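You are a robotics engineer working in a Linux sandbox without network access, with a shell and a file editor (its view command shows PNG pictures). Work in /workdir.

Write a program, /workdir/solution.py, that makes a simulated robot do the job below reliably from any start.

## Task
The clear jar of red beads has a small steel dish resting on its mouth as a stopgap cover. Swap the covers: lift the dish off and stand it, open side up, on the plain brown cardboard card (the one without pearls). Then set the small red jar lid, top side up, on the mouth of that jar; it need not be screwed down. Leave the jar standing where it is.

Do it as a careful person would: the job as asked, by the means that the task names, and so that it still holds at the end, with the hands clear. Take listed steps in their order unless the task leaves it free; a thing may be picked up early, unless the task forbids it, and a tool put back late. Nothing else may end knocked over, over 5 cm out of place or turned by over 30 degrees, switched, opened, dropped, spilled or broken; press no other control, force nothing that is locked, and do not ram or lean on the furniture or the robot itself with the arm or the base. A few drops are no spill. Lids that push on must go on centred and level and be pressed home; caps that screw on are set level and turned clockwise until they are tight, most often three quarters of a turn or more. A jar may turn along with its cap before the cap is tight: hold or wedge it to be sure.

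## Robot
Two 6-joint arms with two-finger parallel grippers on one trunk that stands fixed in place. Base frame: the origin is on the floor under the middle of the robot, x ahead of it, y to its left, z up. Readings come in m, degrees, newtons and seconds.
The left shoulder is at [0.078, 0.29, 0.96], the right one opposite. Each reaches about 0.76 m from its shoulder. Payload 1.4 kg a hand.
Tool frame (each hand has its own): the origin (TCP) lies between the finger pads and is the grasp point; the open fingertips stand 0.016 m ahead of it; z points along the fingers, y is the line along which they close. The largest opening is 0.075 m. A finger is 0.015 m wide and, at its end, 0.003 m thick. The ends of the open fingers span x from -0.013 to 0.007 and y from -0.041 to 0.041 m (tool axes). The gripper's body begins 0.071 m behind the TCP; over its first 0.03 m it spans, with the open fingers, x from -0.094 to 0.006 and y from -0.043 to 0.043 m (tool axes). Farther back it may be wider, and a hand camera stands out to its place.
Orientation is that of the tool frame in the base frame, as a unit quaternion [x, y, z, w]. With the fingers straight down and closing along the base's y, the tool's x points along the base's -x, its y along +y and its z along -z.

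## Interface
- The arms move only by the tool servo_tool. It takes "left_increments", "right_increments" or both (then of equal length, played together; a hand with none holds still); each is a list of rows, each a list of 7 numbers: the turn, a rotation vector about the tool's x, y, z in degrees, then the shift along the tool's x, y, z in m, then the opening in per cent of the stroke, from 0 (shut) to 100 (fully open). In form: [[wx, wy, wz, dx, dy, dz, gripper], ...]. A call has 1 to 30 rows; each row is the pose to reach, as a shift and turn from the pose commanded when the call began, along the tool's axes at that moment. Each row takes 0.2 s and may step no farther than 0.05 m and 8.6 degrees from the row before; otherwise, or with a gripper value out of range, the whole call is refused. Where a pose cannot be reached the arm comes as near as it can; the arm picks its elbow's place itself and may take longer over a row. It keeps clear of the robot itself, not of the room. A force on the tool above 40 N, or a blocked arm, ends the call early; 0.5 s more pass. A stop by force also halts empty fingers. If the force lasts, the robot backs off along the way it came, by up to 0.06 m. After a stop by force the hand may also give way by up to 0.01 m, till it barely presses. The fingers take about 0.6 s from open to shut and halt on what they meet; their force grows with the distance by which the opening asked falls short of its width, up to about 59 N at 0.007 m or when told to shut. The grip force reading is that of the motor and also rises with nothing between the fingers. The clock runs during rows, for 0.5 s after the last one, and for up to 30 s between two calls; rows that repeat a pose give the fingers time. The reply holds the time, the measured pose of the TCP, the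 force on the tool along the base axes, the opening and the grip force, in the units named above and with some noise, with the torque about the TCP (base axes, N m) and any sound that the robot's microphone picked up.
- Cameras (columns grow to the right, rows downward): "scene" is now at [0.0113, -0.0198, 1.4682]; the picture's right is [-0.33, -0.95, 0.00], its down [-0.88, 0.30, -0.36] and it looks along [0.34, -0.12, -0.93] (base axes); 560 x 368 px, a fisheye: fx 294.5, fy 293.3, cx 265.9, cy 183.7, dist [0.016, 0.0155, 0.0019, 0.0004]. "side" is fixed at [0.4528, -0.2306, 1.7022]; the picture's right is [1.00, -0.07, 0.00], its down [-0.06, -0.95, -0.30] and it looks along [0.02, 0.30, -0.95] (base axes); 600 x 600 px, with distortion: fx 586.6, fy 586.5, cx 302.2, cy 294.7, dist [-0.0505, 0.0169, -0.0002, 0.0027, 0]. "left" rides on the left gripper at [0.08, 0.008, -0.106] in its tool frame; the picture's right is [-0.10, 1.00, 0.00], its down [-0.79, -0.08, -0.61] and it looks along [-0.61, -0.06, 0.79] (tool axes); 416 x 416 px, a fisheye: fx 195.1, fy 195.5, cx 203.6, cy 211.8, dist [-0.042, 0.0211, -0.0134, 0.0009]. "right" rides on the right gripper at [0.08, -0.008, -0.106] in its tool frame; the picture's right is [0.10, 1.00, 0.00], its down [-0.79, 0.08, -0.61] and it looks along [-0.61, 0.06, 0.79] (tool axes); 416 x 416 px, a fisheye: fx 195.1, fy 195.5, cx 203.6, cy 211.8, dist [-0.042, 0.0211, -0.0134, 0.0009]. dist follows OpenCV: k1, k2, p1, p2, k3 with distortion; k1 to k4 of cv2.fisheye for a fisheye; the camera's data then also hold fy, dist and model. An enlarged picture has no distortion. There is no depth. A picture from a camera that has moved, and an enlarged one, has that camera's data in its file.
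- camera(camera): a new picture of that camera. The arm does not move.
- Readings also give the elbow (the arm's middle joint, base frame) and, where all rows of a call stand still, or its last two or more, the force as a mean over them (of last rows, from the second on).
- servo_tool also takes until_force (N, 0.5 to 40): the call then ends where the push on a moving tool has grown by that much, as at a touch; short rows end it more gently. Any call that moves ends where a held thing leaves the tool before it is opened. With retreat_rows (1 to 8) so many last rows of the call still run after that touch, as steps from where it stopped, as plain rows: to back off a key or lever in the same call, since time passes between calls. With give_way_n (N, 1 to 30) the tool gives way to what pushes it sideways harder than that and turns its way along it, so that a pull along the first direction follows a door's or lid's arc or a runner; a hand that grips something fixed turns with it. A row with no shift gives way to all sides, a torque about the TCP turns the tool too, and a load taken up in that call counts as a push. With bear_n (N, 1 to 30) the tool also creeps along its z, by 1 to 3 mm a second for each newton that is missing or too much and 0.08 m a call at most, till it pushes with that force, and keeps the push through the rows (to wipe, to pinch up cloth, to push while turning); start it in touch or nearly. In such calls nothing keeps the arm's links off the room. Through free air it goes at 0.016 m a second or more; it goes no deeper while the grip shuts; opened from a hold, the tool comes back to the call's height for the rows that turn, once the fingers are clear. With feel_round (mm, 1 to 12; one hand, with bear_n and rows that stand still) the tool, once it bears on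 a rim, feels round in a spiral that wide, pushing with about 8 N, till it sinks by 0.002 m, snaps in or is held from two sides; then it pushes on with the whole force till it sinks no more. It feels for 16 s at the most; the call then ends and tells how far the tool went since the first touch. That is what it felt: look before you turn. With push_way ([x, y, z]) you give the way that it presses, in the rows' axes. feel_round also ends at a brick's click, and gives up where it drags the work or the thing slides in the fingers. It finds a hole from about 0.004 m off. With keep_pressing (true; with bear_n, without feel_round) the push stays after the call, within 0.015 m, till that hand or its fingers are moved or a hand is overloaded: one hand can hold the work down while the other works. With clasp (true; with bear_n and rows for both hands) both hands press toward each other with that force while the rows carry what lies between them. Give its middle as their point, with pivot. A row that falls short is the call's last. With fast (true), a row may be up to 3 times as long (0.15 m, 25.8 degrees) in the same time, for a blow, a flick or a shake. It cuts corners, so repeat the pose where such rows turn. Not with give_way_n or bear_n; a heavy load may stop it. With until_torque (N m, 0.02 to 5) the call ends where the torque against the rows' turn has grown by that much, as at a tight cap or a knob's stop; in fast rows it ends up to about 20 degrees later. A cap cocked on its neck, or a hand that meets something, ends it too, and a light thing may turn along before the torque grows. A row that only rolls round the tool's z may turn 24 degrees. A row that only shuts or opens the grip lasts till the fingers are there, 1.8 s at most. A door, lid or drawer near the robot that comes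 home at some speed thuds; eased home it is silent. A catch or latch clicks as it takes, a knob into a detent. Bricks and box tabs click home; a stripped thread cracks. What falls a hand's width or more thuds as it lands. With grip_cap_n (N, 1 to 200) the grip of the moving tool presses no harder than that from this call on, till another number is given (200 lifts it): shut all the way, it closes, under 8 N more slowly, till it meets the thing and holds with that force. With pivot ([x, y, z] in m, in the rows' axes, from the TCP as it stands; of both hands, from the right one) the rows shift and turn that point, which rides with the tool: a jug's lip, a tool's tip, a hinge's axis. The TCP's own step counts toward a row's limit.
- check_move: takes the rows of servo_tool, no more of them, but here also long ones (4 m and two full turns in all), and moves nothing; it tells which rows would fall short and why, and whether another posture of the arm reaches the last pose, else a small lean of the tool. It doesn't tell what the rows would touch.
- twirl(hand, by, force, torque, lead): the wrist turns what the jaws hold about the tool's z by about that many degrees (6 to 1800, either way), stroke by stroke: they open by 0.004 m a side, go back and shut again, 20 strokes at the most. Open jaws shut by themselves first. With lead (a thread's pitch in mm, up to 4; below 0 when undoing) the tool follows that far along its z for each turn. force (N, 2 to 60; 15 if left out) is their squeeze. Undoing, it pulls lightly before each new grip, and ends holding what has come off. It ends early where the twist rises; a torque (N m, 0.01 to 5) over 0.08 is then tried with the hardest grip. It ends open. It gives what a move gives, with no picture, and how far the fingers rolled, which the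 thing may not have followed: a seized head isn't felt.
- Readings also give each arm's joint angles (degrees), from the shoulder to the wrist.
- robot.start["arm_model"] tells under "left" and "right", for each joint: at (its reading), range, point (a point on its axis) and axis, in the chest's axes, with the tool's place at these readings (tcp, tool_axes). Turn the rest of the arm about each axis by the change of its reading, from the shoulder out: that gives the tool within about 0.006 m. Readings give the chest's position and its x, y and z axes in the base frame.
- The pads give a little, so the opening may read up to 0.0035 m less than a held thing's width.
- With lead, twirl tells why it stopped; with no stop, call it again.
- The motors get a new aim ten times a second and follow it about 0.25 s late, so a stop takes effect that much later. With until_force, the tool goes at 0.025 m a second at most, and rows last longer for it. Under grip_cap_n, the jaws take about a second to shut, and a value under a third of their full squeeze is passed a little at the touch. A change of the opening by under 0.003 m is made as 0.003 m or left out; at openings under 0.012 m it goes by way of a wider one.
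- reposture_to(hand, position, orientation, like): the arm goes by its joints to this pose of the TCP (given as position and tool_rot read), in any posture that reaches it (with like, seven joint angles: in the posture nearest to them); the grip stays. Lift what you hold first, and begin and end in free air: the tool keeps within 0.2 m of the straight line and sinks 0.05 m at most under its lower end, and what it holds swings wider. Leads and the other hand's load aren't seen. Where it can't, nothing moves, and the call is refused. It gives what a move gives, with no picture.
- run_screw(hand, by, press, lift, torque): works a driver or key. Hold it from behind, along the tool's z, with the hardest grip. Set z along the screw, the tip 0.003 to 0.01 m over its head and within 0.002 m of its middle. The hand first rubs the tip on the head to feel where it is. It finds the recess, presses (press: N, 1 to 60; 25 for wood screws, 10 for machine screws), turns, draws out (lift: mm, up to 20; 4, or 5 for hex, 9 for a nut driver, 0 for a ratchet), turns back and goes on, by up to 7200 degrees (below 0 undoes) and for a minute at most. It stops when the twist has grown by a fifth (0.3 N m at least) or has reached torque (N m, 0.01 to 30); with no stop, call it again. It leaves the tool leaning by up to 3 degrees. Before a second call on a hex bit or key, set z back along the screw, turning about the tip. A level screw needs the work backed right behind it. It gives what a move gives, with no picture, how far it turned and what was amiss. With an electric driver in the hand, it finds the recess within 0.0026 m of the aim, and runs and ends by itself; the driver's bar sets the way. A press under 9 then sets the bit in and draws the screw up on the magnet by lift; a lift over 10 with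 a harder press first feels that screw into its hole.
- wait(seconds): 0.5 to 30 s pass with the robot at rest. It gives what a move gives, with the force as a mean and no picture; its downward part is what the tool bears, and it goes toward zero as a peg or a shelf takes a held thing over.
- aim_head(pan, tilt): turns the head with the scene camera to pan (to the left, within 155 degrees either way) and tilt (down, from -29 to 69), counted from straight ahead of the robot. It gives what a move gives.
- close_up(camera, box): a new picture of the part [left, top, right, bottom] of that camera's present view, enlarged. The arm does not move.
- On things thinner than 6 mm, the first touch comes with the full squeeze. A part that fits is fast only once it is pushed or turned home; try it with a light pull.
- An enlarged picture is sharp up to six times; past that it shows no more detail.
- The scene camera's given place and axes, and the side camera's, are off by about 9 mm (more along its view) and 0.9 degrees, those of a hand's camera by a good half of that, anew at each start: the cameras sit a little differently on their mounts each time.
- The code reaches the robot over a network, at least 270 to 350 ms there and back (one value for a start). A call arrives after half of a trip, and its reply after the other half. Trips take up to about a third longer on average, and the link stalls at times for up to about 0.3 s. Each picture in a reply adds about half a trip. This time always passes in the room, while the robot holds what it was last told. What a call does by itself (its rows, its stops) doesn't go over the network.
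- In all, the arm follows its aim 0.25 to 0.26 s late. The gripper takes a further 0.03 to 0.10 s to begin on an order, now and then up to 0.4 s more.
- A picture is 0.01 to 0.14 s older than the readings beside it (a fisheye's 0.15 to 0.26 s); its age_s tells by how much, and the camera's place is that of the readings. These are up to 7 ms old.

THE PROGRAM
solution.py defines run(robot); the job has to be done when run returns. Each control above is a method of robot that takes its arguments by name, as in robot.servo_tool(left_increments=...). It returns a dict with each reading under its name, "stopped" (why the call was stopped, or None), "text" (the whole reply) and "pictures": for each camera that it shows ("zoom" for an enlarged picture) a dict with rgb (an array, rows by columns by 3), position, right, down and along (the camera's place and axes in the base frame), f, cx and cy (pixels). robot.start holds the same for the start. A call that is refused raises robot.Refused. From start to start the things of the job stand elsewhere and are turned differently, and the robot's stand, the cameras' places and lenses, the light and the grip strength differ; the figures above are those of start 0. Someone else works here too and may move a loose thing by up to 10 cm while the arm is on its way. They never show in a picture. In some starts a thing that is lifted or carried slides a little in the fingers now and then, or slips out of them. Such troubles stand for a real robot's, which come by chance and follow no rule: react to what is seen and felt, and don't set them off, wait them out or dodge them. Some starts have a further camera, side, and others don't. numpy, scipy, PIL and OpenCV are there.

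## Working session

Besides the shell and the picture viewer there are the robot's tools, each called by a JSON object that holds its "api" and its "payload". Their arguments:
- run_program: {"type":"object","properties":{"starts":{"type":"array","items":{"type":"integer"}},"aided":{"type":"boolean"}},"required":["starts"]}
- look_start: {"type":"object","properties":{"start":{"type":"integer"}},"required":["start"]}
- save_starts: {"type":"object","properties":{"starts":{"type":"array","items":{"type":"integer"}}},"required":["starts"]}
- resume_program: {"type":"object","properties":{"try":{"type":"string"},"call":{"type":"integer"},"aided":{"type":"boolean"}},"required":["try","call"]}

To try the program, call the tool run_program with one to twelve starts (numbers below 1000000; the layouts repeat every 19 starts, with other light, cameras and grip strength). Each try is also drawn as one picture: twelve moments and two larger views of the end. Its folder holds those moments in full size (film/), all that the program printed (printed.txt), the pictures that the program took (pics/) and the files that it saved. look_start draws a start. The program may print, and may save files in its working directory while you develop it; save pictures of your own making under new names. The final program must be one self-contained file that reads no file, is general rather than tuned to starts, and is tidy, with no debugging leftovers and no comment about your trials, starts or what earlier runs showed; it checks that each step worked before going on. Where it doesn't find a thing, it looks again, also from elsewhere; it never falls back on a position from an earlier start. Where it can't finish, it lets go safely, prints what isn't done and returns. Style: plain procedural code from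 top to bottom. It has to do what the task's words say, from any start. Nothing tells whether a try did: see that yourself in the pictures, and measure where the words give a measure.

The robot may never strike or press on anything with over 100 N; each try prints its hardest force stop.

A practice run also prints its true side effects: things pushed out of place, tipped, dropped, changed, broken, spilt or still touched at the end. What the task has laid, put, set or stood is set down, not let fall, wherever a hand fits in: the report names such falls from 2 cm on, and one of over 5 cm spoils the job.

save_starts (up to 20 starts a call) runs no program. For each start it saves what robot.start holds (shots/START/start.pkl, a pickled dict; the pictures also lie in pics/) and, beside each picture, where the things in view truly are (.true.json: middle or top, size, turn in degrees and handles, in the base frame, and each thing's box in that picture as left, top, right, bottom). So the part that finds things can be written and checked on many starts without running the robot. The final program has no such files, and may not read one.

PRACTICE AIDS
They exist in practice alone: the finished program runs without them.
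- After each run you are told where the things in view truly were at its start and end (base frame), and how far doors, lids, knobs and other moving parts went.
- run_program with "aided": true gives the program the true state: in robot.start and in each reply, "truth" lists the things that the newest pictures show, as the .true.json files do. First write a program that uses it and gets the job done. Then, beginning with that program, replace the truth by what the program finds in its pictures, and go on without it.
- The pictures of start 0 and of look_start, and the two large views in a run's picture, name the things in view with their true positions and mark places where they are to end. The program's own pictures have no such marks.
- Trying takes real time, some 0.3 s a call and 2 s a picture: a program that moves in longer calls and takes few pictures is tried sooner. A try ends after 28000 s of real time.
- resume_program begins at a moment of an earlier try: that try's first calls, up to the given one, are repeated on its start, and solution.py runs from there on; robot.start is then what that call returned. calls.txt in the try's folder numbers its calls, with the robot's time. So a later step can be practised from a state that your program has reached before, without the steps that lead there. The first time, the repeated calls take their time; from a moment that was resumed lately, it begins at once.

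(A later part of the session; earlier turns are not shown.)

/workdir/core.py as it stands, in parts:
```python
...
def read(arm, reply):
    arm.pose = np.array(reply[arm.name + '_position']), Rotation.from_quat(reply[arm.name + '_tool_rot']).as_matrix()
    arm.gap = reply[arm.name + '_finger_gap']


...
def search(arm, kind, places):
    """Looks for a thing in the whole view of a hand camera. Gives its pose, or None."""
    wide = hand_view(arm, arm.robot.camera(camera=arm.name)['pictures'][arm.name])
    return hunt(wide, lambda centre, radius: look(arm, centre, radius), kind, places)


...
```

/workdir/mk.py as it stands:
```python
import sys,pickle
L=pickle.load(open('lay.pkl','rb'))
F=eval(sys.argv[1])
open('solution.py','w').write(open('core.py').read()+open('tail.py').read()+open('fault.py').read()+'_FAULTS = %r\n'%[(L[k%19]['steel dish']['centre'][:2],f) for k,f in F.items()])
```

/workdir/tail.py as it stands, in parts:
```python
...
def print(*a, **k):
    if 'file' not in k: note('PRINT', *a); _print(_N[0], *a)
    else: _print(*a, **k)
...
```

```bash
cd /workdir && cp core.py core_v6.py && cat > dg.py <<'E'
import sys,glob,re,collections
for d in sorted(glob.glob('runs/%s_*'%sys.argv[1])):
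    L=open(d+'/notes.txt').read().splitlines()
    sh=collections.defaultdict(list)
    for l in L:
        m=re.search(r' fit \d+ (\S+)<\S+ (\S+) share (\S+)',l)
        if m and m[1]!='hunt': sh[m[1][:5]+':'+m[2][:3]].append(float(m[3]))
    picks=[re.search(r'tilt (\d+)',l)[1]+(l.split()[3][0] if ' PICK ' in l else '') for l in L if ' PICK' in l]
    off=[l for l in L if 'OFFSET' in l]
    last=re.sub(r'\s+',' ',off[-1].split('OFFSET')[1].split('jar')[0]) if off else ''
    s=int(d.split('start')[1])
    print(s,'L%d'%(s%19),'/'.join(picks),'looks',len(off),'lift',sum(l.endswith(' LIFT') for l in L),'insp',len(sh['stand:dis']),len(sh['stand:lid']),last,' '.join('%s %.2f'%(k,min(v)) for k,v in sh.items() if v and min(v)<0.72))
E
python dg.py 028; python dg.py 030; awk '$1>=61 && $1<=82' runs/030_start133/notes.txt | cut -c1-150 | grep -v " hunt \| fit " | sed 's/ gap [0-9.]*//'
```

```text
133 L0 42l/43/47r/48 looks 12 lift 0 insp 1 1  [-0.9 -0.1 -5.2] lid tilt [-4.7 0.3]  sight:dis 0.70 check:dis 0.68 jar_u:jar 0.68
152 L0 42l/41/47r/48 looks 11 lift 0 insp 1 1  [-2.1 -0. -4.5] lid tilt [-6.1 0.1]  sight:dis 0.68 check:dis 0.63
171 L0 47l/48/47r/48 looks 12 lift 0 insp 1 1  [-2.3 0. -4.5] lid tilt [-6.4 0.2]  jar_u:jar 0.67
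190 L0 47l/47/47r/48 looks 11 lift 0 insp 1 1  [-2. -0.3 -4.8] lid tilt [-6. 0.6]  check:dis 0.70
209 L0 47l/47/47r/47 looks 11 lift 0 insp 1 1  [-1.4 -0.3 -4.8] lid tilt [-5.4 0.4]  check:dis 0.70 jar_u:jar 0.71
228 L0 42l/42/47r/47 looks 11 lift 0 insp 1 1  [-0.5 0. -5. ] lid tilt [-5.2 0.2]  check:dis 0.66 jar_u:jar 0.64
67 PICK lid right [ 677.1 -180.8  760. ] yaw 11 tilt 47 grip [ 8.   0.  16.5] ease 44
68   move travel r at [ 668.7 -186.   965.9] by [451.  234.1 -62.2] lead [ 2.   3.9 -5.9] elb 31
69   move travel r at [ 671.1 -184.4  895.8] by [  2.4   1.6 -70.1] lead [-0.4  2.3 -8.7] elb 47
71   move steer r at [ 705.1 -159.4  847.4] by [ 34.7  25.  -48.2] lead [-0.   3.7 -1.2] elb 16
73   move steer r at [ 707.5 -153.1  820.5] by [  3.    6.2 -26.8] lead [-2.4  2.5 -4.9] elb 16
75   move steer r at [ 707.1 -152.9  805.1] by [  0.6   0.1 -15.4] lead [ -3.8   1.6 -13.5] elb 22
77   move steer r at [ 703.5 -153.5  780. ] by [ -2.9  -0.8 -24.8] lead [ -3.2   1.1 -10.4] elb 26
79   move steer r at [ 701.6 -153.9  770.1] by [ -1.4  -0.7 -10. ] lead [-0.6  0.7 -5.8] elb 26
81   move steer r at [ 705.1 -153.9  769.8] by [ 4.3 -0.1 -0.3] lead [-1.4  0.4 -4.9] elb 24Traceback (most recent call last):
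  File "/workdir/dg.py", line 8, in <module>
    picks=[re.search(r'tilt (\d+)',l)[1]+(l.split()[3][0] if ' PICK ' in l else '') for l in L if ' PICK' in l]
           ~~~~~~~~~~~~~~~~~~~~~~~~~~^^^
TypeError: 'NoneType' object is not subscriptable
```

{"api": "run_program", "payload": {"starts": [134,136,137,138,139,140,142,144,145,147,148,149]}}

```text
start 134: the program ran to its end; ended at 152 s after 116 calls; force stops 0; side effects: none; picture: runs/031_start134/film.png
truly, at the start (base frame, m): steel dish middle [0.501, -0.037, 0.865], turned 1.0 degrees; plain winding card middle [0.463, 0.166, 0.761], turned -117.0 degrees; jar lid middle [0.612, -0.18, 0.766], turned -45.0 degrees; red bead jar middle [0.501, -0.037, 0.804], turned 1.0 degrees; teal floss middle [0.382, 0.34, 0.761]; teal floss reel middle [0.308, 0.385, 0.786], turned -45.0 degrees; upper front lock middle [0.644, 0.264, 0.831], turned to -0.0 degrees (shut 0.0, open 80.0); lower front lock middle [0.638, 0.258, 0.805], turned to -0.0 degrees (shut 0.0, open 80.0); front leg section middle [0.658, 0.281, 0.867], slid to -0.0 (shut 0.0, open 0.15); front leg foot section middle [0.654, 0.275, 0.846], slid to -0.0 (shut 0.0, open 0.15); front tripod leg middle [0.67, 0.294, 0.919], turned to -0.0 degrees (shut -1.0, open 16.0); winder spindle middle [0.29, 0.488, 0.784], turned to 0.0 degrees (shut 0.0, open 360.0); gold thread reel middle [0.539, 0.431, 0.786], turned -45.0 degrees
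truly, at the end (base frame, m): steel dish middle [0.467, 0.166, 0.779], turned 21.0 degrees; plain winding card middle [0.463, 0.166, 0.761], turned -117.0 degrees; jar lid middle [0.5, -0.037, 0.848], turned -26.0 degrees; red bead jar middle [0.5, -0.037, 0.804], turned 1.0 degrees; teal floss reel middle [0.308, 0.385, 0.786], turned -45.0 degrees; winder spindle middle [0.29, 0.488, 0.784], turned to 0.0 degrees (shut 0.0, open 360.0); winder crank middle [0.231, 0.547, 0.781], turned to 0.0 degrees (shut 0.0, open 360.0); teal floss middle [0.382, 0.34, 0.761]; thimble middle [0.343, 0.612, 0.771], turned -45.0 degrees; teaspoon middle [0.378, 0.675, 0.767], turned -33.0 degrees; gold thread reel middle [0.539, 0.431, 0.786], turned -45.0 degrees; gold thread middle [0.55, 0.428, 0.76]
truly, parts that move: upper front lock turns from 0 (shut) to 80 (open) degrees: -0 at the start, -0 to -0 on the way, -0 at the end; lower front lock turns from 0 (shut) to 80 (open) degrees: -0 at the start, -0 to -0 on the way, -0 at the end; front leg section slides from 0 (shut) to 150 (open) mm: -0 at the start, -0 to -0 on the way, -0 at the end; front leg foot section slides from 0 (shut) to 150 (open) mm: -0 at the start, -0 to -0 on the way, -0 at the end; front tripod leg turns from -1 (shut) to 16 (open) degrees: -0 at the start, -0 to -0 on the way, -0 at the end; winder spindle turns from 0 (shut) to 360 (open) degrees: 0 at the start, 0 to 0 on the way, 0 at the end; winder crank turns from 0 (shut) to 360 (open) degrees: 0 at the start, 0 to 0 on the way, 0 at the end; front leg brace turns from -2 (shut) to 60 (open) degrees: 0 at the start, 0 to 0 on the way, 0 at the end
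116 Done: the dish stands on the card and the lid sits on the jar.

start 136: the program ran to its end; ended at 143 s after 111 calls; force stops 0; side effects: none; picture: runs/031_start136/film.png
truly, at the start (base frame, m): steel dish middle [0.481, 0.058, 0.865], turned 177.0 degrees; plain winding card middle [0.26, 0.068, 0.761], turned 126.0 degrees; jar lid middle [0.544, -0.12, 0.766], turned -45.0 degrees; red bead jar middle [0.481, 0.058, 0.804], turned 177.0 degrees; teal floss middle [0.311, 0.34, 0.761]; teal floss reel middle [0.237, 0.385, 0.786], turned -45.0 degrees; upper front lock middle [0.573, 0.264, 0.831], turned to -0.0 degrees (shut 0.0, open 80.0); front leg section middle [0.587, 0.281, 0.867], slid to -0.0 (shut 0.0, open 0.15); lower front lock middle [0.567, 0.258, 0.805], turned to -0.0 degrees (shut 0.0, open 80.0); front leg foot section middle [0.583, 0.275, 0.846], slid to -0.0 (shut 0.0, open 0.15); front tripod leg middle [0.6, 0.294, 0.919], turned to -0.0 degrees (shut -1.0, open 16.0); front leg brace middle [0.609, 0.303, 0.846], turned to 0.0 degrees (shut -2.0, open 60.0); gold thread reel middle [0.468, 0.431, 0.786], turned -45.0 degrees; tripod middle [0.636, 0.332, 0.951], turned -45.0 degrees; tilt lock knob middle [0.616, 0.336, 1.096], turned to 0.0 degrees (shut 0.0, open 120.0); winder spindle middle [0.219, 0.488, 0.784], turned to 0.0 degrees (shut 0.0, open 360.0)
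truly, at the end (base frame, m): steel dish middle [0.262, 0.072, 0.779], turned 160.0 degrees; plain winding card middle [0.26, 0.068, 0.761], turned 126.0 degrees; jar lid middle [0.481, 0.058, 0.848], turned -26.0 degrees; red bead jar middle [0.481, 0.058, 0.804], turned 177.0 degrees; teal floss reel middle [0.237, 0.385, 0.786], turned -45.0 degrees; winder spindle middle [0.219, 0.488, 0.784], turned to 0.0 degrees (shut 0.0, open 360.0); winder crank middle [0.16, 0.547, 0.781], turned to 0.0 degrees (shut 0.0, open 360.0); teal floss middle [0.311, 0.34, 0.761]; thimble middle [0.272, 0.612, 0.771], turned -45.0 degrees; gold thread reel middle [0.468, 0.431, 0.786], turned -45.0 degrees; gold thread middle [0.479, 0.428, 0.76]; teaspoon middle [0.308, 0.675, 0.767], turned -33.0 degrees; tilt lock knob middle [0.616, 0.336, 1.096], turned to 0.0 degrees (shut 0.0, open 120.0); front tripod leg middle [0.6, 0.294, 0.919], turned to -0.0 degrees (shut -1.0, open 16.0); left tripod leg middle [0.622, 0.388, 0.919], turned to -0.0 degrees (shut -1.0, open 16.0); front leg section middle [0.587, 0.281, 0.867], slid to -0.0 (shut 0.0, open 0.15)
truly, parts that move: upper front lock turns from 0 (shut) to 80 (open) degrees: -0 at the start, -0 to -0 on the way, -0 at the end; front leg section slides from 0 (shut) to 150 (open) mm: -0 at the start, -0 to -0 on the way, -0 at the end; lower front lock turns from 0 (shut) to 80 (open) degrees: -0 at the start, -0 to -0 on the way, -0 at the end; front leg foot section slides from 0 (shut) to 150 (open) mm: -0 at the start, -0 to -0 on the way, -0 at the end; front tripod leg turns from -1 (shut) to 16 (open) degrees: -0 at the start, -0 to -0 on the way, -0 at the end; front leg brace turns from -2 (shut) to 60 (open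) degrees: 0 at the start, 0 to 0 on the way, 0 at the end; tilt lock knob turns from 0 (shut) to 120 (open) degrees: 0 at the start, 0 to 0 on the way, 0 at the end; winder spindle turns from 0 (shut) to 360 (open) degrees: 0 at the start, 0 to 0 on the way, 0 at the end
111 Done: the dish stands on the card and the lid sits on the jar.

start 137: the program ran to its end; ended at 148 s after 110 calls; force stops 0; side effects: none; picture: runs/031_start137/film.png
truly, at the start (base frame, m): steel dish middle [0.412, 0.019, 0.865], turned -130.0 degrees; plain winding card middle [0.364, 0.2, 0.761], turned 32.0 degrees; jar lid middle [0.569, -0.145, 0.766], turned -45.0 degrees; red bead jar middle [0.412, 0.019, 0.804], turned -130.0 degrees; front tripod leg middle [0.564, 0.329, 0.919], turned to -0.0 degrees (shut -1.0, open 16.0); teal floss middle [0.276, 0.376, 0.761]; front leg section middle [0.552, 0.316, 0.867], slid to -0.0 (shut 0.0, open 0.15); upper front lock middle [0.537, 0.3, 0.831], turned to -0.0 degrees (shut 0.0, open 80.0); front leg foot section middle [0.547, 0.311, 0.846], slid to -0.0 (shut 0.0, open 0.15); lower front lock middle [0.532, 0.294, 0.805], turned to -0.0 degrees (shut 0.0, open 80.0); tilt lock knob middle [0.581, 0.371, 1.096], turned to 0.0 degrees (shut 0.0, open 120.0); teal floss reel middle [0.201, 0.421, 0.786], turned -45.0 degrees; tripod middle [0.601, 0.368, 0.951], turned -45.0 degrees; pan head middle [0.603, 0.37, 1.083], turned to -0.0 degrees (shut 0.0, open 90.0); front leg brace middle [0.574, 0.339, 0.846], turned to 0.0 degrees (shut -2.0, open 60.0); tilt handle middle [0.604, 0.393, 1.11], turned to -0.0 degrees (shut 0.0, open 75.0)
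truly, at the end (base frame, m): steel dish middle [0.363, 0.201, 0.779], turned -107.0 degrees; plain winding card middle [0.364, 0.2, 0.761], turned 32.0 degrees; jar lid middle [0.412, 0.018, 0.848], turned -21.0 degrees; red bead jar middle [0.412, 0.018, 0.804], turned -129.0 degrees; teal floss reel middle [0.201, 0.421, 0.786], turned -45.0 degrees; winder spindle middle [0.184, 0.523, 0.784], turned to 0.0 degrees (shut 0.0, open 360.0); teal floss middle [0.276, 0.376, 0.761]; winder crank middle [0.125, 0.582, 0.781], turned to 0.0 degrees (shut 0.0, open 360.0); gold thread reel middle [0.432, 0.467, 0.786], turned -45.0 degrees; thimble middle [0.237, 0.647, 0.771], turned -45.0 degrees; gold thread middle [0.443, 0.464, 0.76]; tilt lock knob middle [0.581, 0.371, 1.096], turned to 0.0 degrees (shut 0.0, open 120.0); front tripod leg middle [0.564, 0.329, 0.919], turned to -0.0 degrees (shut -1.0, open 16.0); front leg section middle [0.552, 0.316, 0.867], slid to -0.0 (shut 0.0, open 0.15); left tripod leg middle [0.586, 0.424, 0.919], turned to -0.0 degrees (shut -1.0, open 16.0); tripod middle [0.601, 0.368, 0.951], turned -45.0 degrees
truly, parts that move: front tripod leg turns from -1 (shut) to 16 (open) degrees: -0 at the start, -0 to -0 on the way, -0 at the end; front leg section slides from 0 (shut) to 150 (open) mm: -0 at the start, -0 to -0 on the way, -0 at the end; upper front lock turns from 0 (shut) to 80 (open) degrees: -0 at the start, -0 to -0 on the way, -0 at the end; front leg foot section slides from 0 (shut) to 150 (open) mm: -0 at the start, -0 to -0 on the way, -0 at the end; lower front lock turns from 0 (shut) to 80 (open) degrees: -0 at the start, -0 to -0 on the way, -0 at the end; tilt lock knob turns from 0 (shut) to 120 (open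) degrees: 0 at the start, 0 to 0 on the way, 0 at the end; pan head turns from 0 (shut) to 90 (open) degrees: -0 at the start, -0 to -0 on the way, -0 at the end; front leg brace turns from -2 (shut) to 60 (open) degrees: 0 at the start, 0 to 0 on the way, 0 at the end
110 Done: the dish stands on the card and the lid sits on the jar.

start 138: the program ran to its end; ended at 155 s after 124 calls; force stops 0; side effects: none; picture: runs/031_start138/film.png
truly, at the start (base frame, m): steel dish middle [0.53, 0.033, 0.865], turned 143.0 degrees; plain winding card middle [0.406, 0.098, 0.761], turned -143.0 degrees; jar lid middle [0.599, -0.193, 0.766], turned -45.0 degrees; red bead jar middle [0.53, 0.033, 0.804], turned 143.0 degrees; teal floss reel middle [0.308, 0.385, 0.786], turned -45.0 degrees; teal floss middle [0.382, 0.34, 0.761]
truly, at the end (base frame, m): steel dish middle [0.409, 0.098, 0.779], turned 145.0 degrees; plain winding card middle [0.406, 0.098, 0.761], turned -143.0 degrees; jar lid middle [0.529, 0.032, 0.848], turned -19.0 degrees; red bead jar middle [0.529, 0.032, 0.804], turned 144.0 degrees; teal floss reel middle [0.308, 0.385, 0.786], turned -45.0 degrees; winder spindle middle [0.29, 0.488, 0.784], turned to 0.0 degrees (shut 0.0, open 360.0); winder crank middle [0.231, 0.547, 0.781], turned to 0.0 degrees (shut 0.0, open 360.0); teal floss middle [0.382, 0.34, 0.761]; thimble middle [0.343, 0.612, 0.771], turned -45.0 degrees; gold thread reel middle [0.539, 0.431, 0.786], turned -45.0 degrees; teaspoon middle [0.378, 0.675, 0.767], turned -33.0 degrees; gold thread middle [0.55, 0.428, 0.76]
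truly, parts that move: winder spindle turns from 0 (shut) to 360 (open) degrees: 0 at the start, 0 to 0 on the way, 0 at the end; winder crank turns from 0 (shut) to 360 (open) degrees: 0 at the start, 0 to 0 on the way, 0 at the end; upper front lock turns from 0 (shut) to 80 (open) degrees: -0 at the start, -0 to -0 on the way, -0 at the end; front leg section slides from 0 (shut) to 150 (open) mm: -0 at the start, -0 to -0 on the way, -0 at the end; front leg foot section slides from 0 (shut) to 150 (open) mm: -0 at the start, -0 to -0 on the way, -0 at the end; front tripod leg turns from -1 (shut) to 16 (open) degrees: -0 at the start, -0 to -0 on the way, -0 at the end; lower front lock turns from 0 (shut) to 80 (open) degrees: -0 at the start, -0 to -0 on the way, -0 at the end; front leg brace turns from -2 (shut) to 60 (open) degrees: 0 at the start, 0 to 0 on the way, 0 at the end
124 Done: the dish stands on the card and the lid sits on the jar.

start 139: the program ran to its end; ended at 164 s after 108 calls; force stops 0; side effects: none; picture: runs/031_start139/film.png
truly, at the start (base frame, m): steel dish middle [0.419, 0.065, 0.865], turned 128.0 degrees; plain winding card middle [0.25, 0.274, 0.761], turned 37.0 degrees; jar lid middle [0.566, -0.013, 0.766], turned -45.0 degrees; red bead jar middle [0.419, 0.065, 0.804], turned 128.0 degrees; front tripod leg middle [0.564, 0.4, 0.919], turned to -0.0 degrees (shut -1.0, open 16.0); front leg section middle [0.552, 0.387, 0.867], slid to -0.0 (shut 0.0, open 0.15); upper front lock middle [0.537, 0.37, 0.831], turned to -0.0 degrees (shut 0.0, open 80.0); teal floss middle [0.276, 0.446, 0.761]; front leg foot section middle [0.548, 0.381, 0.846], slid to -0.0 (shut 0.0, open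 0.15); lower front lock middle [0.532, 0.364, 0.805], turned to -0.0 degrees (shut 0.0, open 80.0); tilt lock knob middle [0.581, 0.442, 1.096], turned to 0.0 degrees (shut 0.0, open 120.0); teal floss reel middle [0.202, 0.491, 0.786], turned -45.0 degrees; tripod middle [0.601, 0.439, 0.951], turned -45.0 degrees; pan head middle [0.603, 0.44, 1.083], turned to -0.0 degrees (shut 0.0, open 90.0); tilt handle middle [0.605, 0.463, 1.11], turned to -0.0 degrees (shut 0.0, open 75.0); left tripod leg middle [0.586, 0.494, 0.919], turned to -0.0 degrees (shut -1.0, open 16.0)
truly, at the end (base frame, m): steel dish middle [0.254, 0.273, 0.779], turned 155.0 degrees; plain winding card middle [0.25, 0.274, 0.761], turned 37.0 degrees; jar lid middle [0.418, 0.065, 0.848], turned -26.0 degrees; red bead jar middle [0.418, 0.065, 0.804], turned 128.0 degrees; teal floss reel middle [0.202, 0.491, 0.786], turned -45.0 degrees; teal floss middle [0.276, 0.446, 0.761]; winder spindle middle [0.184, 0.594, 0.784], turned to 0.0 degrees (shut 0.0, open 360.0); gold thread reel middle [0.432, 0.537, 0.786], turned -45.0 degrees; winder crank middle [0.125, 0.653, 0.781], turned to 0.0 degrees (shut 0.0, open 360.0); front tripod leg middle [0.564, 0.4, 0.919], turned to -0.0 degrees (shut -1.0, open 16.0); gold thread middle [0.443, 0.534, 0.76]; tilt lock knob middle [0.581, 0.442, 1.096], turned to 0.0 degrees (shut 0.0, open 120.0); front leg foot section middle [0.548, 0.381, 0.846], slid to -0.0 (shut 0.0, open 0.15); tripod middle [0.601, 0.439, 0.951], turned -45.0 degrees; pan head middle [0.603, 0.44, 1.083], turned to -0.0 degrees (shut 0.0, open 90.0); left tripod leg middle [0.586, 0.494, 0.919], turned to -0.0 degrees (shut -1.0, open 16.0)
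truly, parts that move: front tripod leg turns from -1 (shut) to 16 (open) degrees: -0 at the start, -0 to -0 on the way, -0 at the end; front leg section slides from 0 (shut) to 150 (open) mm: -0 at the start, -0 to -0 on the way, -0 at the end; upper front lock turns from 0 (shut) to 80 (open) degrees: -0 at the start, -0 to -0 on the way, -0 at the end; front leg foot section slides from 0 (shut) to 150 (open) mm: -0 at the start, -0 to -0 on the way, -0 at the end; lower front lock turns from 0 (shut) to 80 (open) degrees: -0 at the start, -0 to -0 on the way, -0 at the end; tilt lock knob turns from 0 (shut) to 120 (open) degrees: 0 at the start, 0 to 0 on the way, 0 at the end; pan head turns from 0 (shut) to 90 (open) degrees: -0 at the start, -0 to -0 on the way, -0 at the end; tilt handle turns from 0 (shut) to 75 (open) degrees: -0 at the start, -0 to -0 on the way, -0 at the end
108 Done: the dish stands on the card and the lid sits on the jar.

start 140: the program ran to its end; ended at 153 s after 117 calls; force stops 0; side effects: none; picture: runs/031_start140/film.png
truly, at the start (base frame, m): steel dish middle [0.51, -0.084, 0.865], turned -18.0 degrees; plain winding card middle [0.275, 0.186, 0.761], turned -143.0 degrees; jar lid middle [0.526, -0.195, 0.766], turned -45.0 degrees; red bead jar middle [0.51, -0.084, 0.804], turned -18.0 degrees; teal floss middle [0.311, 0.34, 0.761]; teal floss reel middle [0.237, 0.385, 0.786], turned -45.0 degrees; upper front lock middle [0.573, 0.265, 0.831], turned to -0.0 degrees (shut 0.0, open 80.0); lower front lock middle [0.567, 0.259, 0.805], turned to -0.0 degrees (shut 0.0, open 80.0); front leg foot section middle [0.583, 0.275, 0.846], slid to -0.0 (shut 0.0, open 0.15); front tripod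 leg middle [0.6, 0.294, 0.919], turned to -0.0 degrees (shut -1.0, open 16.0); front leg brace middle [0.609, 0.303, 0.846], turned to 0.0 degrees (shut -2.0, open 60.0)
truly, at the end (base frame, m): steel dish middle [0.277, 0.186, 0.779], turned 20.0 degrees; plain winding card middle [0.275, 0.186, 0.761], turned -143.0 degrees; jar lid middle [0.51, -0.084, 0.848], turned -75.0 degrees; red bead jar middle [0.51, -0.084, 0.804], turned -18.0 degrees; teal floss reel middle [0.237, 0.385, 0.786], turned -45.0 degrees; winder spindle middle [0.219, 0.488, 0.784], turned to 0.0 degrees (shut 0.0, open 360.0); winder crank middle [0.16, 0.547, 0.781], turned to 0.0 degrees (shut 0.0, open 360.0); teal floss middle [0.311, 0.34, 0.761]; thimble middle [0.272, 0.612, 0.771], turned -45.0 degrees; gold thread reel middle [0.468, 0.431, 0.786], turned -45.0 degrees; teaspoon middle [0.307, 0.675, 0.767], turned -33.0 degrees; gold thread middle [0.479, 0.428, 0.76]; tilt lock knob middle [0.616, 0.336, 1.096], turned to 0.0 degrees (shut 0.0, open 120.0); front tripod leg middle [0.6, 0.294, 0.919], turned to -0.0 degrees (shut -1.0, open 16.0); left tripod leg middle [0.621, 0.388, 0.919], turned to -0.0 degrees (shut -1.0, open 16.0); left leg section middle [0.616, 0.405, 0.867], slid to -0.0 (shut 0.0, open 0.15)
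truly, parts that move: upper front lock turns from 0 (shut) to 80 (open) degrees: -0 at the start, -0 to -0 on the way, -0 at the end; lower front lock turns from 0 (shut) to 80 (open) degrees: -0 at the start, -0 to -0 on the way, -0 at the end; front leg foot section slides from 0 (shut) to 150 (open) mm: -0 at the start, -0 to -0 on the way, -0 at the end; front tripod leg turns from -1 (shut) to 16 (open) degrees: -0 at the start, -0 to -0 on the way, -0 at the end; front leg brace turns from -2 (shut) to 60 (open) degrees: 0 at the start, 0 to 0 on the way, 0 at the end; winder spindle turns from 0 (shut) to 360 (open) degrees: 0 at the start, 0 to 0 on the way, 0 at the end; winder crank turns from 0 (shut) to 360 (open) degrees: 0 at the start, 0 to 0 on the way, 0 at the end; tilt lock knob turns from 0 (shut) to 120 (open) degrees: 0 at the start, 0 to 0 on the way, 0 at the end
117 Done: the dish stands on the card and the lid sits on the jar.

start 142: the program ran to its end; ended at 142 s after 112 calls; force stops 0; side effects: none; picture: runs/031_start142/film.png
truly, at the start (base frame, m): steel dish middle [0.486, 0.075, 0.865], turned -153.0 degrees; plain winding card middle [0.354, 0.137, 0.761], turned 64.0 degrees; jar lid middle [0.596, -0.054, 0.766], turned -45.0 degrees; red bead jar middle [0.486, 0.075, 0.804], turned -153.0 degrees; teal floss middle [0.311, 0.411, 0.761]; upper front lock middle [0.573, 0.335, 0.831], turned to -0.0 degrees (shut 0.0, open 80.0); teal floss reel middle [0.237, 0.456, 0.786], turned -45.0 degrees; lower front lock middle [0.567, 0.329, 0.805], turned to -0.0 degrees (shut 0.0, open 80.0); front leg section middle [0.587, 0.352, 0.867], slid to -0.0 (shut 0.0, open 0.15); front leg foot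 section middle [0.583, 0.346, 0.846], slid to -0.0 (shut 0.0, open 0.15); front tripod leg middle [0.6, 0.365, 0.919], turned to -0.0 degrees (shut -1.0, open 16.0); front leg brace middle [0.609, 0.374, 0.846], turned to 0.0 degrees (shut -2.0, open 60.0); glass bowl middle [0.655, 0.246, 0.784], turned -45.0 degrees; tripod middle [0.636, 0.403, 0.951], turned -45.0 degrees; tilt lock knob middle [0.616, 0.407, 1.096], turned to 0.0 degrees (shut 0.0, open 120.0); tassel floss middle [0.667, 0.106, 0.763]
truly, at the end (base frame, m): steel dish middle [0.353, 0.136, 0.779], turned -162.0 degrees; plain winding card middle [0.354, 0.137, 0.761], turned 64.0 degrees; jar lid middle [0.487, 0.076, 0.848], turned -27.0 degrees; red bead jar middle [0.487, 0.076, 0.804], turned -154.0 degrees; teal floss reel middle [0.237, 0.456, 0.786], turned -45.0 degrees; winder spindle middle [0.219, 0.559, 0.784], turned to 0.0 degrees (shut 0.0, open 360.0); teal floss middle [0.311, 0.411, 0.761]; winder crank middle [0.16, 0.618, 0.781], turned to 0.0 degrees (shut 0.0, open 360.0); gold thread reel middle [0.468, 0.502, 0.786], turned -45.0 degrees; thimble middle [0.272, 0.682, 0.771], turned -45.0 degrees; gold thread middle [0.479, 0.499, 0.76]; front tripod leg middle [0.6, 0.365, 0.919], turned to -0.0 degrees (shut -1.0, open 16.0); tilt lock knob middle [0.616, 0.407, 1.096], turned to 0.0 degrees (shut 0.0, open 120.0); front leg section middle [0.587, 0.352, 0.867], slid to -0.0 (shut 0.0, open 0.15); front leg foot section middle [0.583, 0.346, 0.846], slid to -0.0 (shut 0.0, open 0.15); upper front lock middle [0.573, 0.335, 0.831], turned to -0.0 degrees (shut 0.0, open 80.0)
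truly, parts that move: upper front lock turns from 0 (shut) to 80 (open) degrees: -0 at the start, -0 to -0 on the way, -0 at the end; lower front lock turns from 0 (shut) to 80 (open) degrees: -0 at the start, -0 to -0 on the way, -0 at the end; front leg section slides from 0 (shut) to 150 (open) mm: -0 at the start, -0 to -0 on the way, -0 at the end; front leg foot section slides from 0 (shut) to 150 (open) mm: -0 at the start, -0 to -0 on the way, -0 at the end; front tripod leg turns from -1 (shut) to 16 (open) degrees: -0 at the start, -0 to -0 on the way, -0 at the end; front leg brace turns from -2 (shut) to 60 (open) degrees: 0 at the start, 0 to 0 on the way, 0 at the end; tilt lock knob turns from 0 (shut) to 120 (open) degrees: 0 at the start, 0 to 0 on the way, 0 at the end; winder spindle turns from 0 (shut) to 360 (open) degrees: 0 at the start, 0 to 0 on the way, 0 at the end
112 Done: the dish stands on the card and the lid sits on the jar.

start 144: the program ran to its end; ended at 140 s after 114 calls; force stops 0; side effects: none; picture: runs/031_start144/film.png
truly, at the start (base frame, m): steel dish middle [0.399, 0.034, 0.865], turned 63.0 degrees; plain winding card middle [0.333, 0.182, 0.761], turned -151.0 degrees; jar lid middle [0.56, -0.136, 0.766], turned -45.0 degrees; red bead jar middle [0.399, 0.034, 0.804], turned 63.0 degrees; teal floss middle [0.276, 0.376, 0.761]; upper front lock middle [0.537, 0.3, 0.831], turned to -0.0 degrees (shut 0.0, open 80.0); front leg section middle [0.552, 0.316, 0.867], slid to -0.0 (shut 0.0, open 0.15); lower front lock middle [0.532, 0.294, 0.805], turned to -0.0 degrees (shut 0.0, open 80.0); front leg foot section middle [0.548, 0.31, 0.846], slid to -0.0 (shut 0.0, open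 0.15); front tripod leg middle [0.564, 0.329, 0.919], turned to -0.0 degrees (shut -1.0, open 16.0); teal floss reel middle [0.202, 0.421, 0.786], turned -45.0 degrees; front leg brace middle [0.574, 0.338, 0.846], turned to 0.0 degrees (shut -2.0, open 60.0); tripod middle [0.601, 0.368, 0.951], turned -45.0 degrees; tilt lock knob middle [0.581, 0.371, 1.096], turned to 0.0 degrees (shut 0.0, open 120.0); glass bowl middle [0.619, 0.21, 0.784], turned -45.0 degrees; gold thread reel middle [0.432, 0.466, 0.786], turned -45.0 degrees
truly, at the end (base frame, m): steel dish middle [0.33, 0.184, 0.779], turned 81.0 degrees; plain winding card middle [0.333, 0.182, 0.761], turned -151.0 degrees; jar lid middle [0.399, 0.033, 0.848], turned -21.0 degrees; red bead jar middle [0.399, 0.033, 0.804], turned 64.0 degrees; teal floss reel middle [0.202, 0.421, 0.786], turned -45.0 degrees; winder spindle middle [0.184, 0.523, 0.784], turned to 0.0 degrees (shut 0.0, open 360.0); teal floss middle [0.276, 0.376, 0.761]; turn counter pointer middle [0.227, 0.56, 0.778], turned to 0.0 degrees (shut 0.0, open 360.0); winder crank middle [0.125, 0.582, 0.781], turned to 0.0 degrees (shut 0.0, open 360.0); gold thread reel middle [0.432, 0.466, 0.786], turned -45.0 degrees; thimble middle [0.237, 0.647, 0.771], turned -45.0 degrees; gold thread middle [0.443, 0.464, 0.76]; tilt lock knob middle [0.581, 0.371, 1.096], turned to 0.0 degrees (shut 0.0, open 120.0); front tripod leg middle [0.564, 0.329, 0.919], turned to -0.0 degrees (shut -1.0, open 16.0); left tripod leg middle [0.586, 0.423, 0.919], turned to -0.0 degrees (shut -1.0, open 16.0); teaspoon middle [0.272, 0.711, 0.767], turned -33.0 degrees
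truly, parts that move: upper front lock turns from 0 (shut) to 80 (open) degrees: -0 at the start, -0 to -0 on the way, -0 at the end; front leg section slides from 0 (shut) to 150 (open) mm: -0 at the start, -0 to -0 on the way, -0 at the end; lower front lock turns from 0 (shut) to 80 (open) degrees: -0 at the start, -0 to -0 on the way, -0 at the end; front leg foot section slides from 0 (shut) to 150 (open) mm: -0 at the start, -0 to -0 on the way, -0 at the end; front tripod leg turns from -1 (shut) to 16 (open) degrees: -0 at the start, -0 to -0 on the way, -0 at the end; front leg brace turns from -2 (shut) to 60 (open) degrees: 0 at the start, 0 to 0 on the way, 0 at the end; tilt lock knob turns from 0 (shut) to 120 (open) degrees: 0 at the start, 0 to 0 on the way, 0 at the end; winder spindle turns from 0 (shut) to 360 (open) degrees: 0 at the start, 0 to 0 on the way, 0 at the end
114 Done: the dish stands on the card and the lid sits on the jar.

start 145: the program ran to its end; ended at 164 s after 117 calls; force stops 0; side effects: none; picture: runs/031_start145/film.png
truly, at the start (base frame, m): steel dish middle [0.465, -0.04, 0.865], turned 27.0 degrees; plain winding card middle [0.412, 0.281, 0.761], turned -121.0 degrees; jar lid middle [0.551, -0.056, 0.766], turned -45.0 degrees; red bead jar middle [0.465, -0.04, 0.804], turned 27.0 degrees; teal floss middle [0.311, 0.411, 0.761]; upper front lock middle [0.573, 0.335, 0.831], turned to -0.0 degrees (shut 0.0, open 80.0); front leg section middle [0.587, 0.352, 0.867], slid to -0.0 (shut 0.0, open 0.15); lower front lock middle [0.567, 0.329, 0.805], turned to -0.0 degrees (shut 0.0, open 80.0); front leg foot section middle [0.583, 0.346, 0.846], slid to -0.0 (shut 0.0,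 open 0.15); front tripod leg middle [0.6, 0.364, 0.919], turned to -0.0 degrees (shut -1.0, open 16.0); teal floss reel middle [0.237, 0.456, 0.786], turned -45.0 degrees; front leg brace middle [0.609, 0.374, 0.846], turned to 0.0 degrees (shut -2.0, open 60.0); tilt lock knob middle [0.616, 0.407, 1.096], turned to 0.0 degrees (shut 0.0, open 120.0); glass bowl middle [0.655, 0.246, 0.784], turned -45.0 degrees; tripod middle [0.636, 0.403, 0.951], turned -45.0 degrees; tassel floss middle [0.667, 0.106, 0.763]
truly, at the end (base frame, m): steel dish middle [0.412, 0.282, 0.779], turned 69.0 degrees; plain winding card middle [0.412, 0.281, 0.761], turned -121.0 degrees; jar lid middle [0.464, -0.041, 0.848], turned -48.0 degrees; red bead jar middle [0.464, -0.041, 0.804], turned 28.0 degrees; teal floss reel middle [0.237, 0.456, 0.786], turned -45.0 degrees; teal floss middle [0.311, 0.411, 0.761]; winder spindle middle [0.219, 0.559, 0.784], turned to 0.0 degrees (shut 0.0, open 360.0); winder crank middle [0.16, 0.618, 0.781], turned to 0.0 degrees (shut 0.0, open 360.0); gold thread reel middle [0.468, 0.502, 0.786], turned -45.0 degrees; thimble middle [0.272, 0.682, 0.771], turned -45.0 degrees; gold thread middle [0.479, 0.499, 0.76]; front tripod leg middle [0.6, 0.364, 0.919], turned to -0.0 degrees (shut -1.0, open 16.0); tilt lock knob middle [0.616, 0.407, 1.096], turned to 0.0 degrees (shut 0.0, open 120.0); front leg section middle [0.587, 0.352, 0.867], slid to -0.0 (shut 0.0, open 0.15); upper front lock middle [0.573, 0.335, 0.831], turned to -0.0 degrees (shut 0.0, open 80.0); front leg foot section middle [0.583, 0.346, 0.846], slid to -0.0 (shut 0.0, open 0.15)
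truly, parts that move: upper front lock turns from 0 (shut) to 80 (open) degrees: -0 at the start, -0 to -0 on the way, -0 at the end; front leg section slides from 0 (shut) to 150 (open) mm: -0 at the start, -0 to -0 on the way, -0 at the end; lower front lock turns from 0 (shut) to 80 (open) degrees: -0 at the start, -0 to -0 on the way, -0 at the end; front leg foot section slides from 0 (shut) to 150 (open) mm: -0 at the start, -0 to -0 on the way, -0 at the end; front tripod leg turns from -1 (shut) to 16 (open) degrees: -0 at the start, -0 to -0 on the way, -0 at the end; front leg brace turns from -2 (shut) to 60 (open) degrees: 0 at the start, 0 to 0 on the way, 0 at the end; tilt lock knob turns from 0 (shut) to 120 (open) degrees: 0 at the start, 0 to 0 on the way, 0 at the end; winder spindle turns from 0 (shut) to 360 (open) degrees: 0 at the start, 0 to 0 on the way, 0 at the end
117 Done: the dish stands on the card and the lid sits on the jar.

start 147: the program ran to its end; ended at 141 s after 113 calls; force stops 0; side effects: none; picture: runs/031_start147/film.png
truly, at the start (base frame, m): steel dish middle [0.453, 0.084, 0.865], turned 168.0 degrees; plain winding card middle [0.319, 0.248, 0.761], turned -86.0 degrees; jar lid middle [0.578, -0.012, 0.766], turned -45.0 degrees; red bead jar middle [0.453, 0.084, 0.804], turned 168.0 degrees; teal floss middle [0.347, 0.447, 0.761]; teal floss reel middle [0.272, 0.492, 0.786], turned -45.0 degrees; upper front lock middle [0.608, 0.371, 0.831], turned to -0.0 degrees (shut 0.0, open 80.0); front leg section middle [0.623, 0.387, 0.867], slid to -0.0 (shut 0.0, open 0.15); front tripod leg middle [0.635, 0.4, 0.919], turned to -0.0 degrees (shut -1.0, open 16.0); lower front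 lock middle [0.603, 0.365, 0.805], turned to -0.0 degrees (shut 0.0, open 80.0); front leg foot section middle [0.618, 0.381, 0.846], slid to -0.0 (shut 0.0, open 0.15)
truly, at the end (base frame, m): steel dish middle [0.318, 0.251, 0.779], turned -171.0 degrees; plain winding card middle [0.319, 0.248, 0.761], turned -86.0 degrees; jar lid middle [0.453, 0.085, 0.848], turned -29.0 degrees; red bead jar middle [0.453, 0.085, 0.804], turned 168.0 degrees; teal floss reel middle [0.272, 0.492, 0.786], turned -45.0 degrees; teal floss middle [0.347, 0.447, 0.761]; winder spindle middle [0.254, 0.594, 0.784], turned to 0.0 degrees (shut 0.0, open 360.0); winder crank middle [0.195, 0.653, 0.781], turned to 0.0 degrees (shut 0.0, open 360.0); gold thread reel middle [0.503, 0.537, 0.786], turned -45.0 degrees; thimble middle [0.307, 0.718, 0.771], turned -45.0 degrees; gold thread middle [0.514, 0.534, 0.76]; front tripod leg middle [0.635, 0.4, 0.919], turned to -0.0 degrees (shut -1.0, open 16.0); front leg section middle [0.623, 0.387, 0.867], slid to -0.0 (shut 0.0, open 0.15); tilt lock knob middle [0.652, 0.442, 1.096], turned to 0.0 degrees (shut 0.0, open 120.0); upper front lock middle [0.608, 0.371, 0.831], turned to -0.0 degrees (shut 0.0, open 80.0); front leg foot section middle [0.618, 0.381, 0.846], slid to -0.0 (shut 0.0, open 0.15)
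truly, parts that move: upper front lock turns from 0 (shut) to 80 (open) degrees: -0 at the start, -0 to -0 on the way, -0 at the end; front leg section slides from 0 (shut) to 150 (open) mm: -0 at the start, -0 to -0 on the way, -0 at the end; front tripod leg turns from -1 (shut) to 16 (open) degrees: -0 at the start, -0 to -0 on the way, -0 at the end; lower front lock turns from 0 (shut) to 80 (open) degrees: -0 at the start, -0 to -0 on the way, -0 at the end; front leg foot section slides from 0 (shut) to 150 (open) mm: -0 at the start, -0 to -0 on the way, -0 at the end; winder spindle turns from 0 (shut) to 360 (open) degrees: 0 at the start, 0 to 0 on the way, 0 at the end; winder crank turns from 0 (shut) to 360 (open) degrees: 0 at the start, 0 to 0 on the way, 0 at the end; tilt lock knob turns from 0 (shut) to 120 (open) degrees: 0 at the start, 0 to 0 on the way, 0 at the end
113 Done: the dish stands on the card and the lid sits on the jar.

start 148: the program ran to its end; ended at 149 s after 116 calls; force stops 0; side effects: none; picture: runs/031_start148/film.png
truly, at the start (base frame, m): steel dish middle [0.509, -0.059, 0.865], turned 167.0 degrees; plain winding card middle [0.436, 0.021, 0.761], turned -52.0 degrees; jar lid middle [0.627, -0.203, 0.766], turned -45.0 degrees; red bead jar middle [0.509, -0.059, 0.804], turned 167.0 degrees; teal floss middle [0.311, 0.34, 0.761]; teal floss reel middle [0.237, 0.385, 0.786], turned -45.0 degrees; upper front lock middle [0.573, 0.264, 0.831], turned to -0.0 degrees (shut 0.0, open 80.0); lower front lock middle [0.567, 0.258, 0.805], turned to -0.0 degrees (shut 0.0, open 80.0); front leg foot section middle [0.583, 0.275, 0.846], slid to -0.0 (shut 0.0, open 0.15); front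 leg section middle [0.587, 0.281, 0.867], slid to -0.0 (shut 0.0, open 0.15); front tripod leg middle [0.6, 0.294, 0.919], turned to -0.0 degrees (shut -1.0, open 16.0); glass bowl middle [0.655, 0.175, 0.784], turned -45.0 degrees
truly, at the end (base frame, m): steel dish middle [0.435, 0.019, 0.779], turned 161.0 degrees; plain winding card middle [0.436, 0.021, 0.761], turned -52.0 degrees; jar lid middle [0.507, -0.06, 0.848], turned -26.0 degrees; red bead jar middle [0.507, -0.06, 0.804], turned 168.0 degrees; teal floss reel middle [0.237, 0.385, 0.786], turned -45.0 degrees; winder spindle middle [0.219, 0.488, 0.784], turned to 0.0 degrees (shut 0.0, open 360.0); teal floss middle [0.311, 0.34, 0.761]; winder crank middle [0.16, 0.547, 0.781], turned to 0.0 degrees (shut 0.0, open 360.0); thimble middle [0.272, 0.612, 0.771], turned -45.0 degrees; gold thread reel middle [0.468, 0.431, 0.786], turned -45.0 degrees; gold thread middle [0.479, 0.428, 0.76]; teaspoon middle [0.308, 0.675, 0.767], turned -33.0 degrees; tilt lock knob middle [0.616, 0.336, 1.096], turned to 0.0 degrees (shut 0.0, open 120.0); front tripod leg middle [0.6, 0.294, 0.919], turned to -0.0 degrees (shut -1.0, open 16.0); left tripod leg middle [0.622, 0.388, 0.919], turned to -0.0 degrees (shut -1.0, open 16.0); tripod middle [0.636, 0.332, 0.951], turned -45.0 degrees
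truly, parts that move: upper front lock turns from 0 (shut) to 80 (open) degrees: -0 at the start, -0 to -0 on the way, -0 at the end; lower front lock turns from 0 (shut) to 80 (open) degrees: -0 at the start, -0 to -0 on the way, -0 at the end; front leg foot section slides from 0 (shut) to 150 (open) mm: -0 at the start, -0 to -0 on the way, -0 at the end; front leg section slides from 0 (shut) to 150 (open) mm: -0 at the start, -0 to -0 on the way, -0 at the end; front tripod leg turns from -1 (shut) to 16 (open) degrees: -0 at the start, -0 to -0 on the way, -0 at the end; winder spindle turns from 0 (shut) to 360 (open) degrees: 0 at the start, 0 to 0 on the way, 0 at the end; winder crank turns from 0 (shut) to 360 (open) degrees: 0 at the start, 0 to 0 on the way, 0 at the end; tilt lock knob turns from 0 (shut) to 120 (open) degrees: 0 at the start, 0 to 0 on the way, 0 at the end
116 Done: the dish stands on the card and the lid sits on the jar.

start 149: the program ran to its end; ended at 146 s after 106 calls; force stops 0; side effects: none; picture: runs/031_start149/film.png
truly, at the start (base frame, m): steel dish middle [0.549, 0.052, 0.865], turned -32.0 degrees; plain winding card middle [0.37, 0.268, 0.761], turned -152.0 degrees; jar lid middle [0.633, -0.018, 0.766], turned -45.0 degrees; red bead jar middle [0.549, 0.052, 0.804], turned -32.0 degrees; teal floss middle [0.347, 0.446, 0.761]; teal floss reel middle [0.272, 0.491, 0.786], turned -45.0 degrees; upper front lock middle [0.608, 0.37, 0.831], turned to -0.0 degrees (shut 0.0, open 80.0); front tripod leg middle [0.635, 0.4, 0.919], turned to -0.0 degrees (shut -1.0, open 16.0); front leg section middle [0.623, 0.387, 0.867], slid to -0.0 (shut 0.0, open 0.15); front leg foot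 section middle [0.618, 0.381, 0.846], slid to -0.0 (shut 0.0, open 0.15); lower front lock middle [0.603, 0.364, 0.805], turned to -0.0 degrees (shut 0.0, open 80.0)
truly, at the end (base frame, m): steel dish middle [0.376, 0.269, 0.779], turned -9.0 degrees; plain winding card middle [0.37, 0.268, 0.761], turned -152.0 degrees; jar lid middle [0.546, 0.052, 0.848], turned -27.0 degrees; red bead jar middle [0.546, 0.052, 0.804], turned -32.0 degrees; teal floss reel middle [0.272, 0.491, 0.786], turned -45.0 degrees; teal floss middle [0.347, 0.446, 0.761]; winder spindle middle [0.255, 0.594, 0.784], turned to 0.0 degrees (shut 0.0, open 360.0); winder crank middle [0.196, 0.653, 0.781], turned to 0.0 degrees (shut 0.0, open 360.0); gold thread reel middle [0.503, 0.537, 0.786], turned -45.0 degrees; thimble middle [0.308, 0.718, 0.771], turned -45.0 degrees; gold thread middle [0.514, 0.534, 0.76]; front tripod leg middle [0.635, 0.4, 0.919], turned to -0.0 degrees (shut -1.0, open 16.0); front leg section middle [0.623, 0.387, 0.867], slid to -0.0 (shut 0.0, open 0.15); tilt lock knob middle [0.652, 0.442, 1.096], turned to 0.0 degrees (shut 0.0, open 120.0); upper front lock middle [0.608, 0.37, 0.831], turned to -0.0 degrees (shut 0.0, open 80.0); front leg foot section middle [0.618, 0.381, 0.846], slid to -0.0 (shut 0.0, open 0.15)
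truly, parts that move: upper front lock turns from 0 (shut) to 80 (open) degrees: -0 at the start, -0 to -0 on the way, -0 at the end; front tripod leg turns from -1 (shut) to 16 (open) degrees: -0 at the start, -0 to -0 on the way, -0 at the end; front leg section slides from 0 (shut) to 150 (open) mm: -0 at the start, -0 to -0 on the way, -0 at the end; front leg foot section slides from 0 (shut) to 150 (open) mm: -0 at the start, -0 to -0 on the way, -0 at the end; lower front lock turns from 0 (shut) to 80 (open) degrees: -0 at the start, -0 to -0 on the way, -0 at the end; winder spindle turns from 0 (shut) to 360 (open) degrees: 0 at the start, 0 to 0 on the way, 0 at the end; winder crank turns from 0 (shut) to 360 (open) degrees: 0 at the start, 0 to 0 on the way, 0 at the end; tilt lock knob turns from 0 (shut) to 120 (open) degrees: 0 at the start, 0 to 0 on the way, 0 at the end
106 Done: the dish stands on the card and the lid sits on the jar.
```

```bash
cd /workdir && python dg.py 031; cat runs/031_start149/calls.txt | sed -n 85,106p | cut -c1-200
```

```text
134 L1 42l/42/32r/33 looks 12 lift 0 insp 1 1  [ 1.7 0.1 -6.3] lid tilt [-5.1 0.2]  check:dis 0.67
136 L3 28l/28/29r/29 looks 10 lift 0 insp 1 1  [ 0.7 -0. -5.6] lid tilt [-4.8 0.1]  
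137 L4 28l/29/29r/30 looks 11 lift 0 insp 1 1  [-0.5 0. -4.6] lid tilt [-5.5 -0.6]  
138 L5 37l/38/32r/32 looks 10 lift 0 insp 1 1  [ 1.3 0.1 -6.1] lid tilt [-4.9 0.5]  sight:dis 0.70
139 L6 42r/42/32r/32 looks 10 lift 0 insp 1 1  [-0.2 -0. -4.9] lid tilt [-5.2 0.1]  check:dis 0.71
140 L7 28r/29/29r/29 looks 12 lift 0 insp 1 1  [ 0.1 0.1 -4.8] lid tilt [-5.7 -0.1]  check:dis 0.65
142 L9 28l/29/41r/41 looks 12 lift 0 insp 1 1  [-1.3 0. -4.4] lid tilt [-5.7 -0.2]  
144 L11 28l/29/29r/29 looks 11 lift 0 insp 1 1  [ 0.5 0.1 -5.5] lid tilt [-4.7 -0.3]  check:dis 0.68
145 L12 37l/38/20r/22 looks 10 lift 0 insp 1 1  [ 0.2 -0. -5.2] lid tilt [-4.6 0. ]  sight:dis 0.69 check:dis 0.71
147 L14 28l/29/35r/36 looks 10 lift 0 insp 1 1  [ 0.1 -0. -5. ] lid tilt [-5.5 0.2]  
148 L15 28r/28/38r/38 looks 11 lift 0 insp 1 1  [ 0.2 0.1 -5.5] lid tilt [-5.4 0.3]  check:dis 0.69
149 L16 42l/42/44r/46 looks 9 lift 0 insp 1 1  [-1.8 -0.1 -4.6] lid tilt [-6.1 0.7]  sight:dis 0.71 check:dis 0.68
85 119.5 s close_up
86 121.0 s servo_tool
87 121.3 s close_up
88 122.8 s servo_tool
89 123.4 s close_up
90 124.9 s servo_tool
91 125.2 s close_up
92 126.5 s servo_tool
93 126.8 s close_up
94 128.1 s servo_tool
95 128.5 s close_up
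96 129.9 s servo_tool
97 130.3 s close_up
98 131.8 s servo_tool
99 132.1 s close_up
100 134.2 s servo_tool
101 136.3 s servo_tool
102 137.5 s servo_tool
103 137.8 s close_up
104 139.6 s servo_tool
105 141.0 s servo_tool
106 146.2 s servo_tool
```

```bash
cd /workdir && python mk.py "{1:('doubt','lid'),2:('doubt','dish'),3:('again',),13:('again',),5:('cock',0.004,0.003),6:('aside',),7:('blind',),8:('shift','lid',-0.04,0.03)}" && python -c "import ast;ast.parse(open('solution.py').read())"
```

```text
(no output)
```

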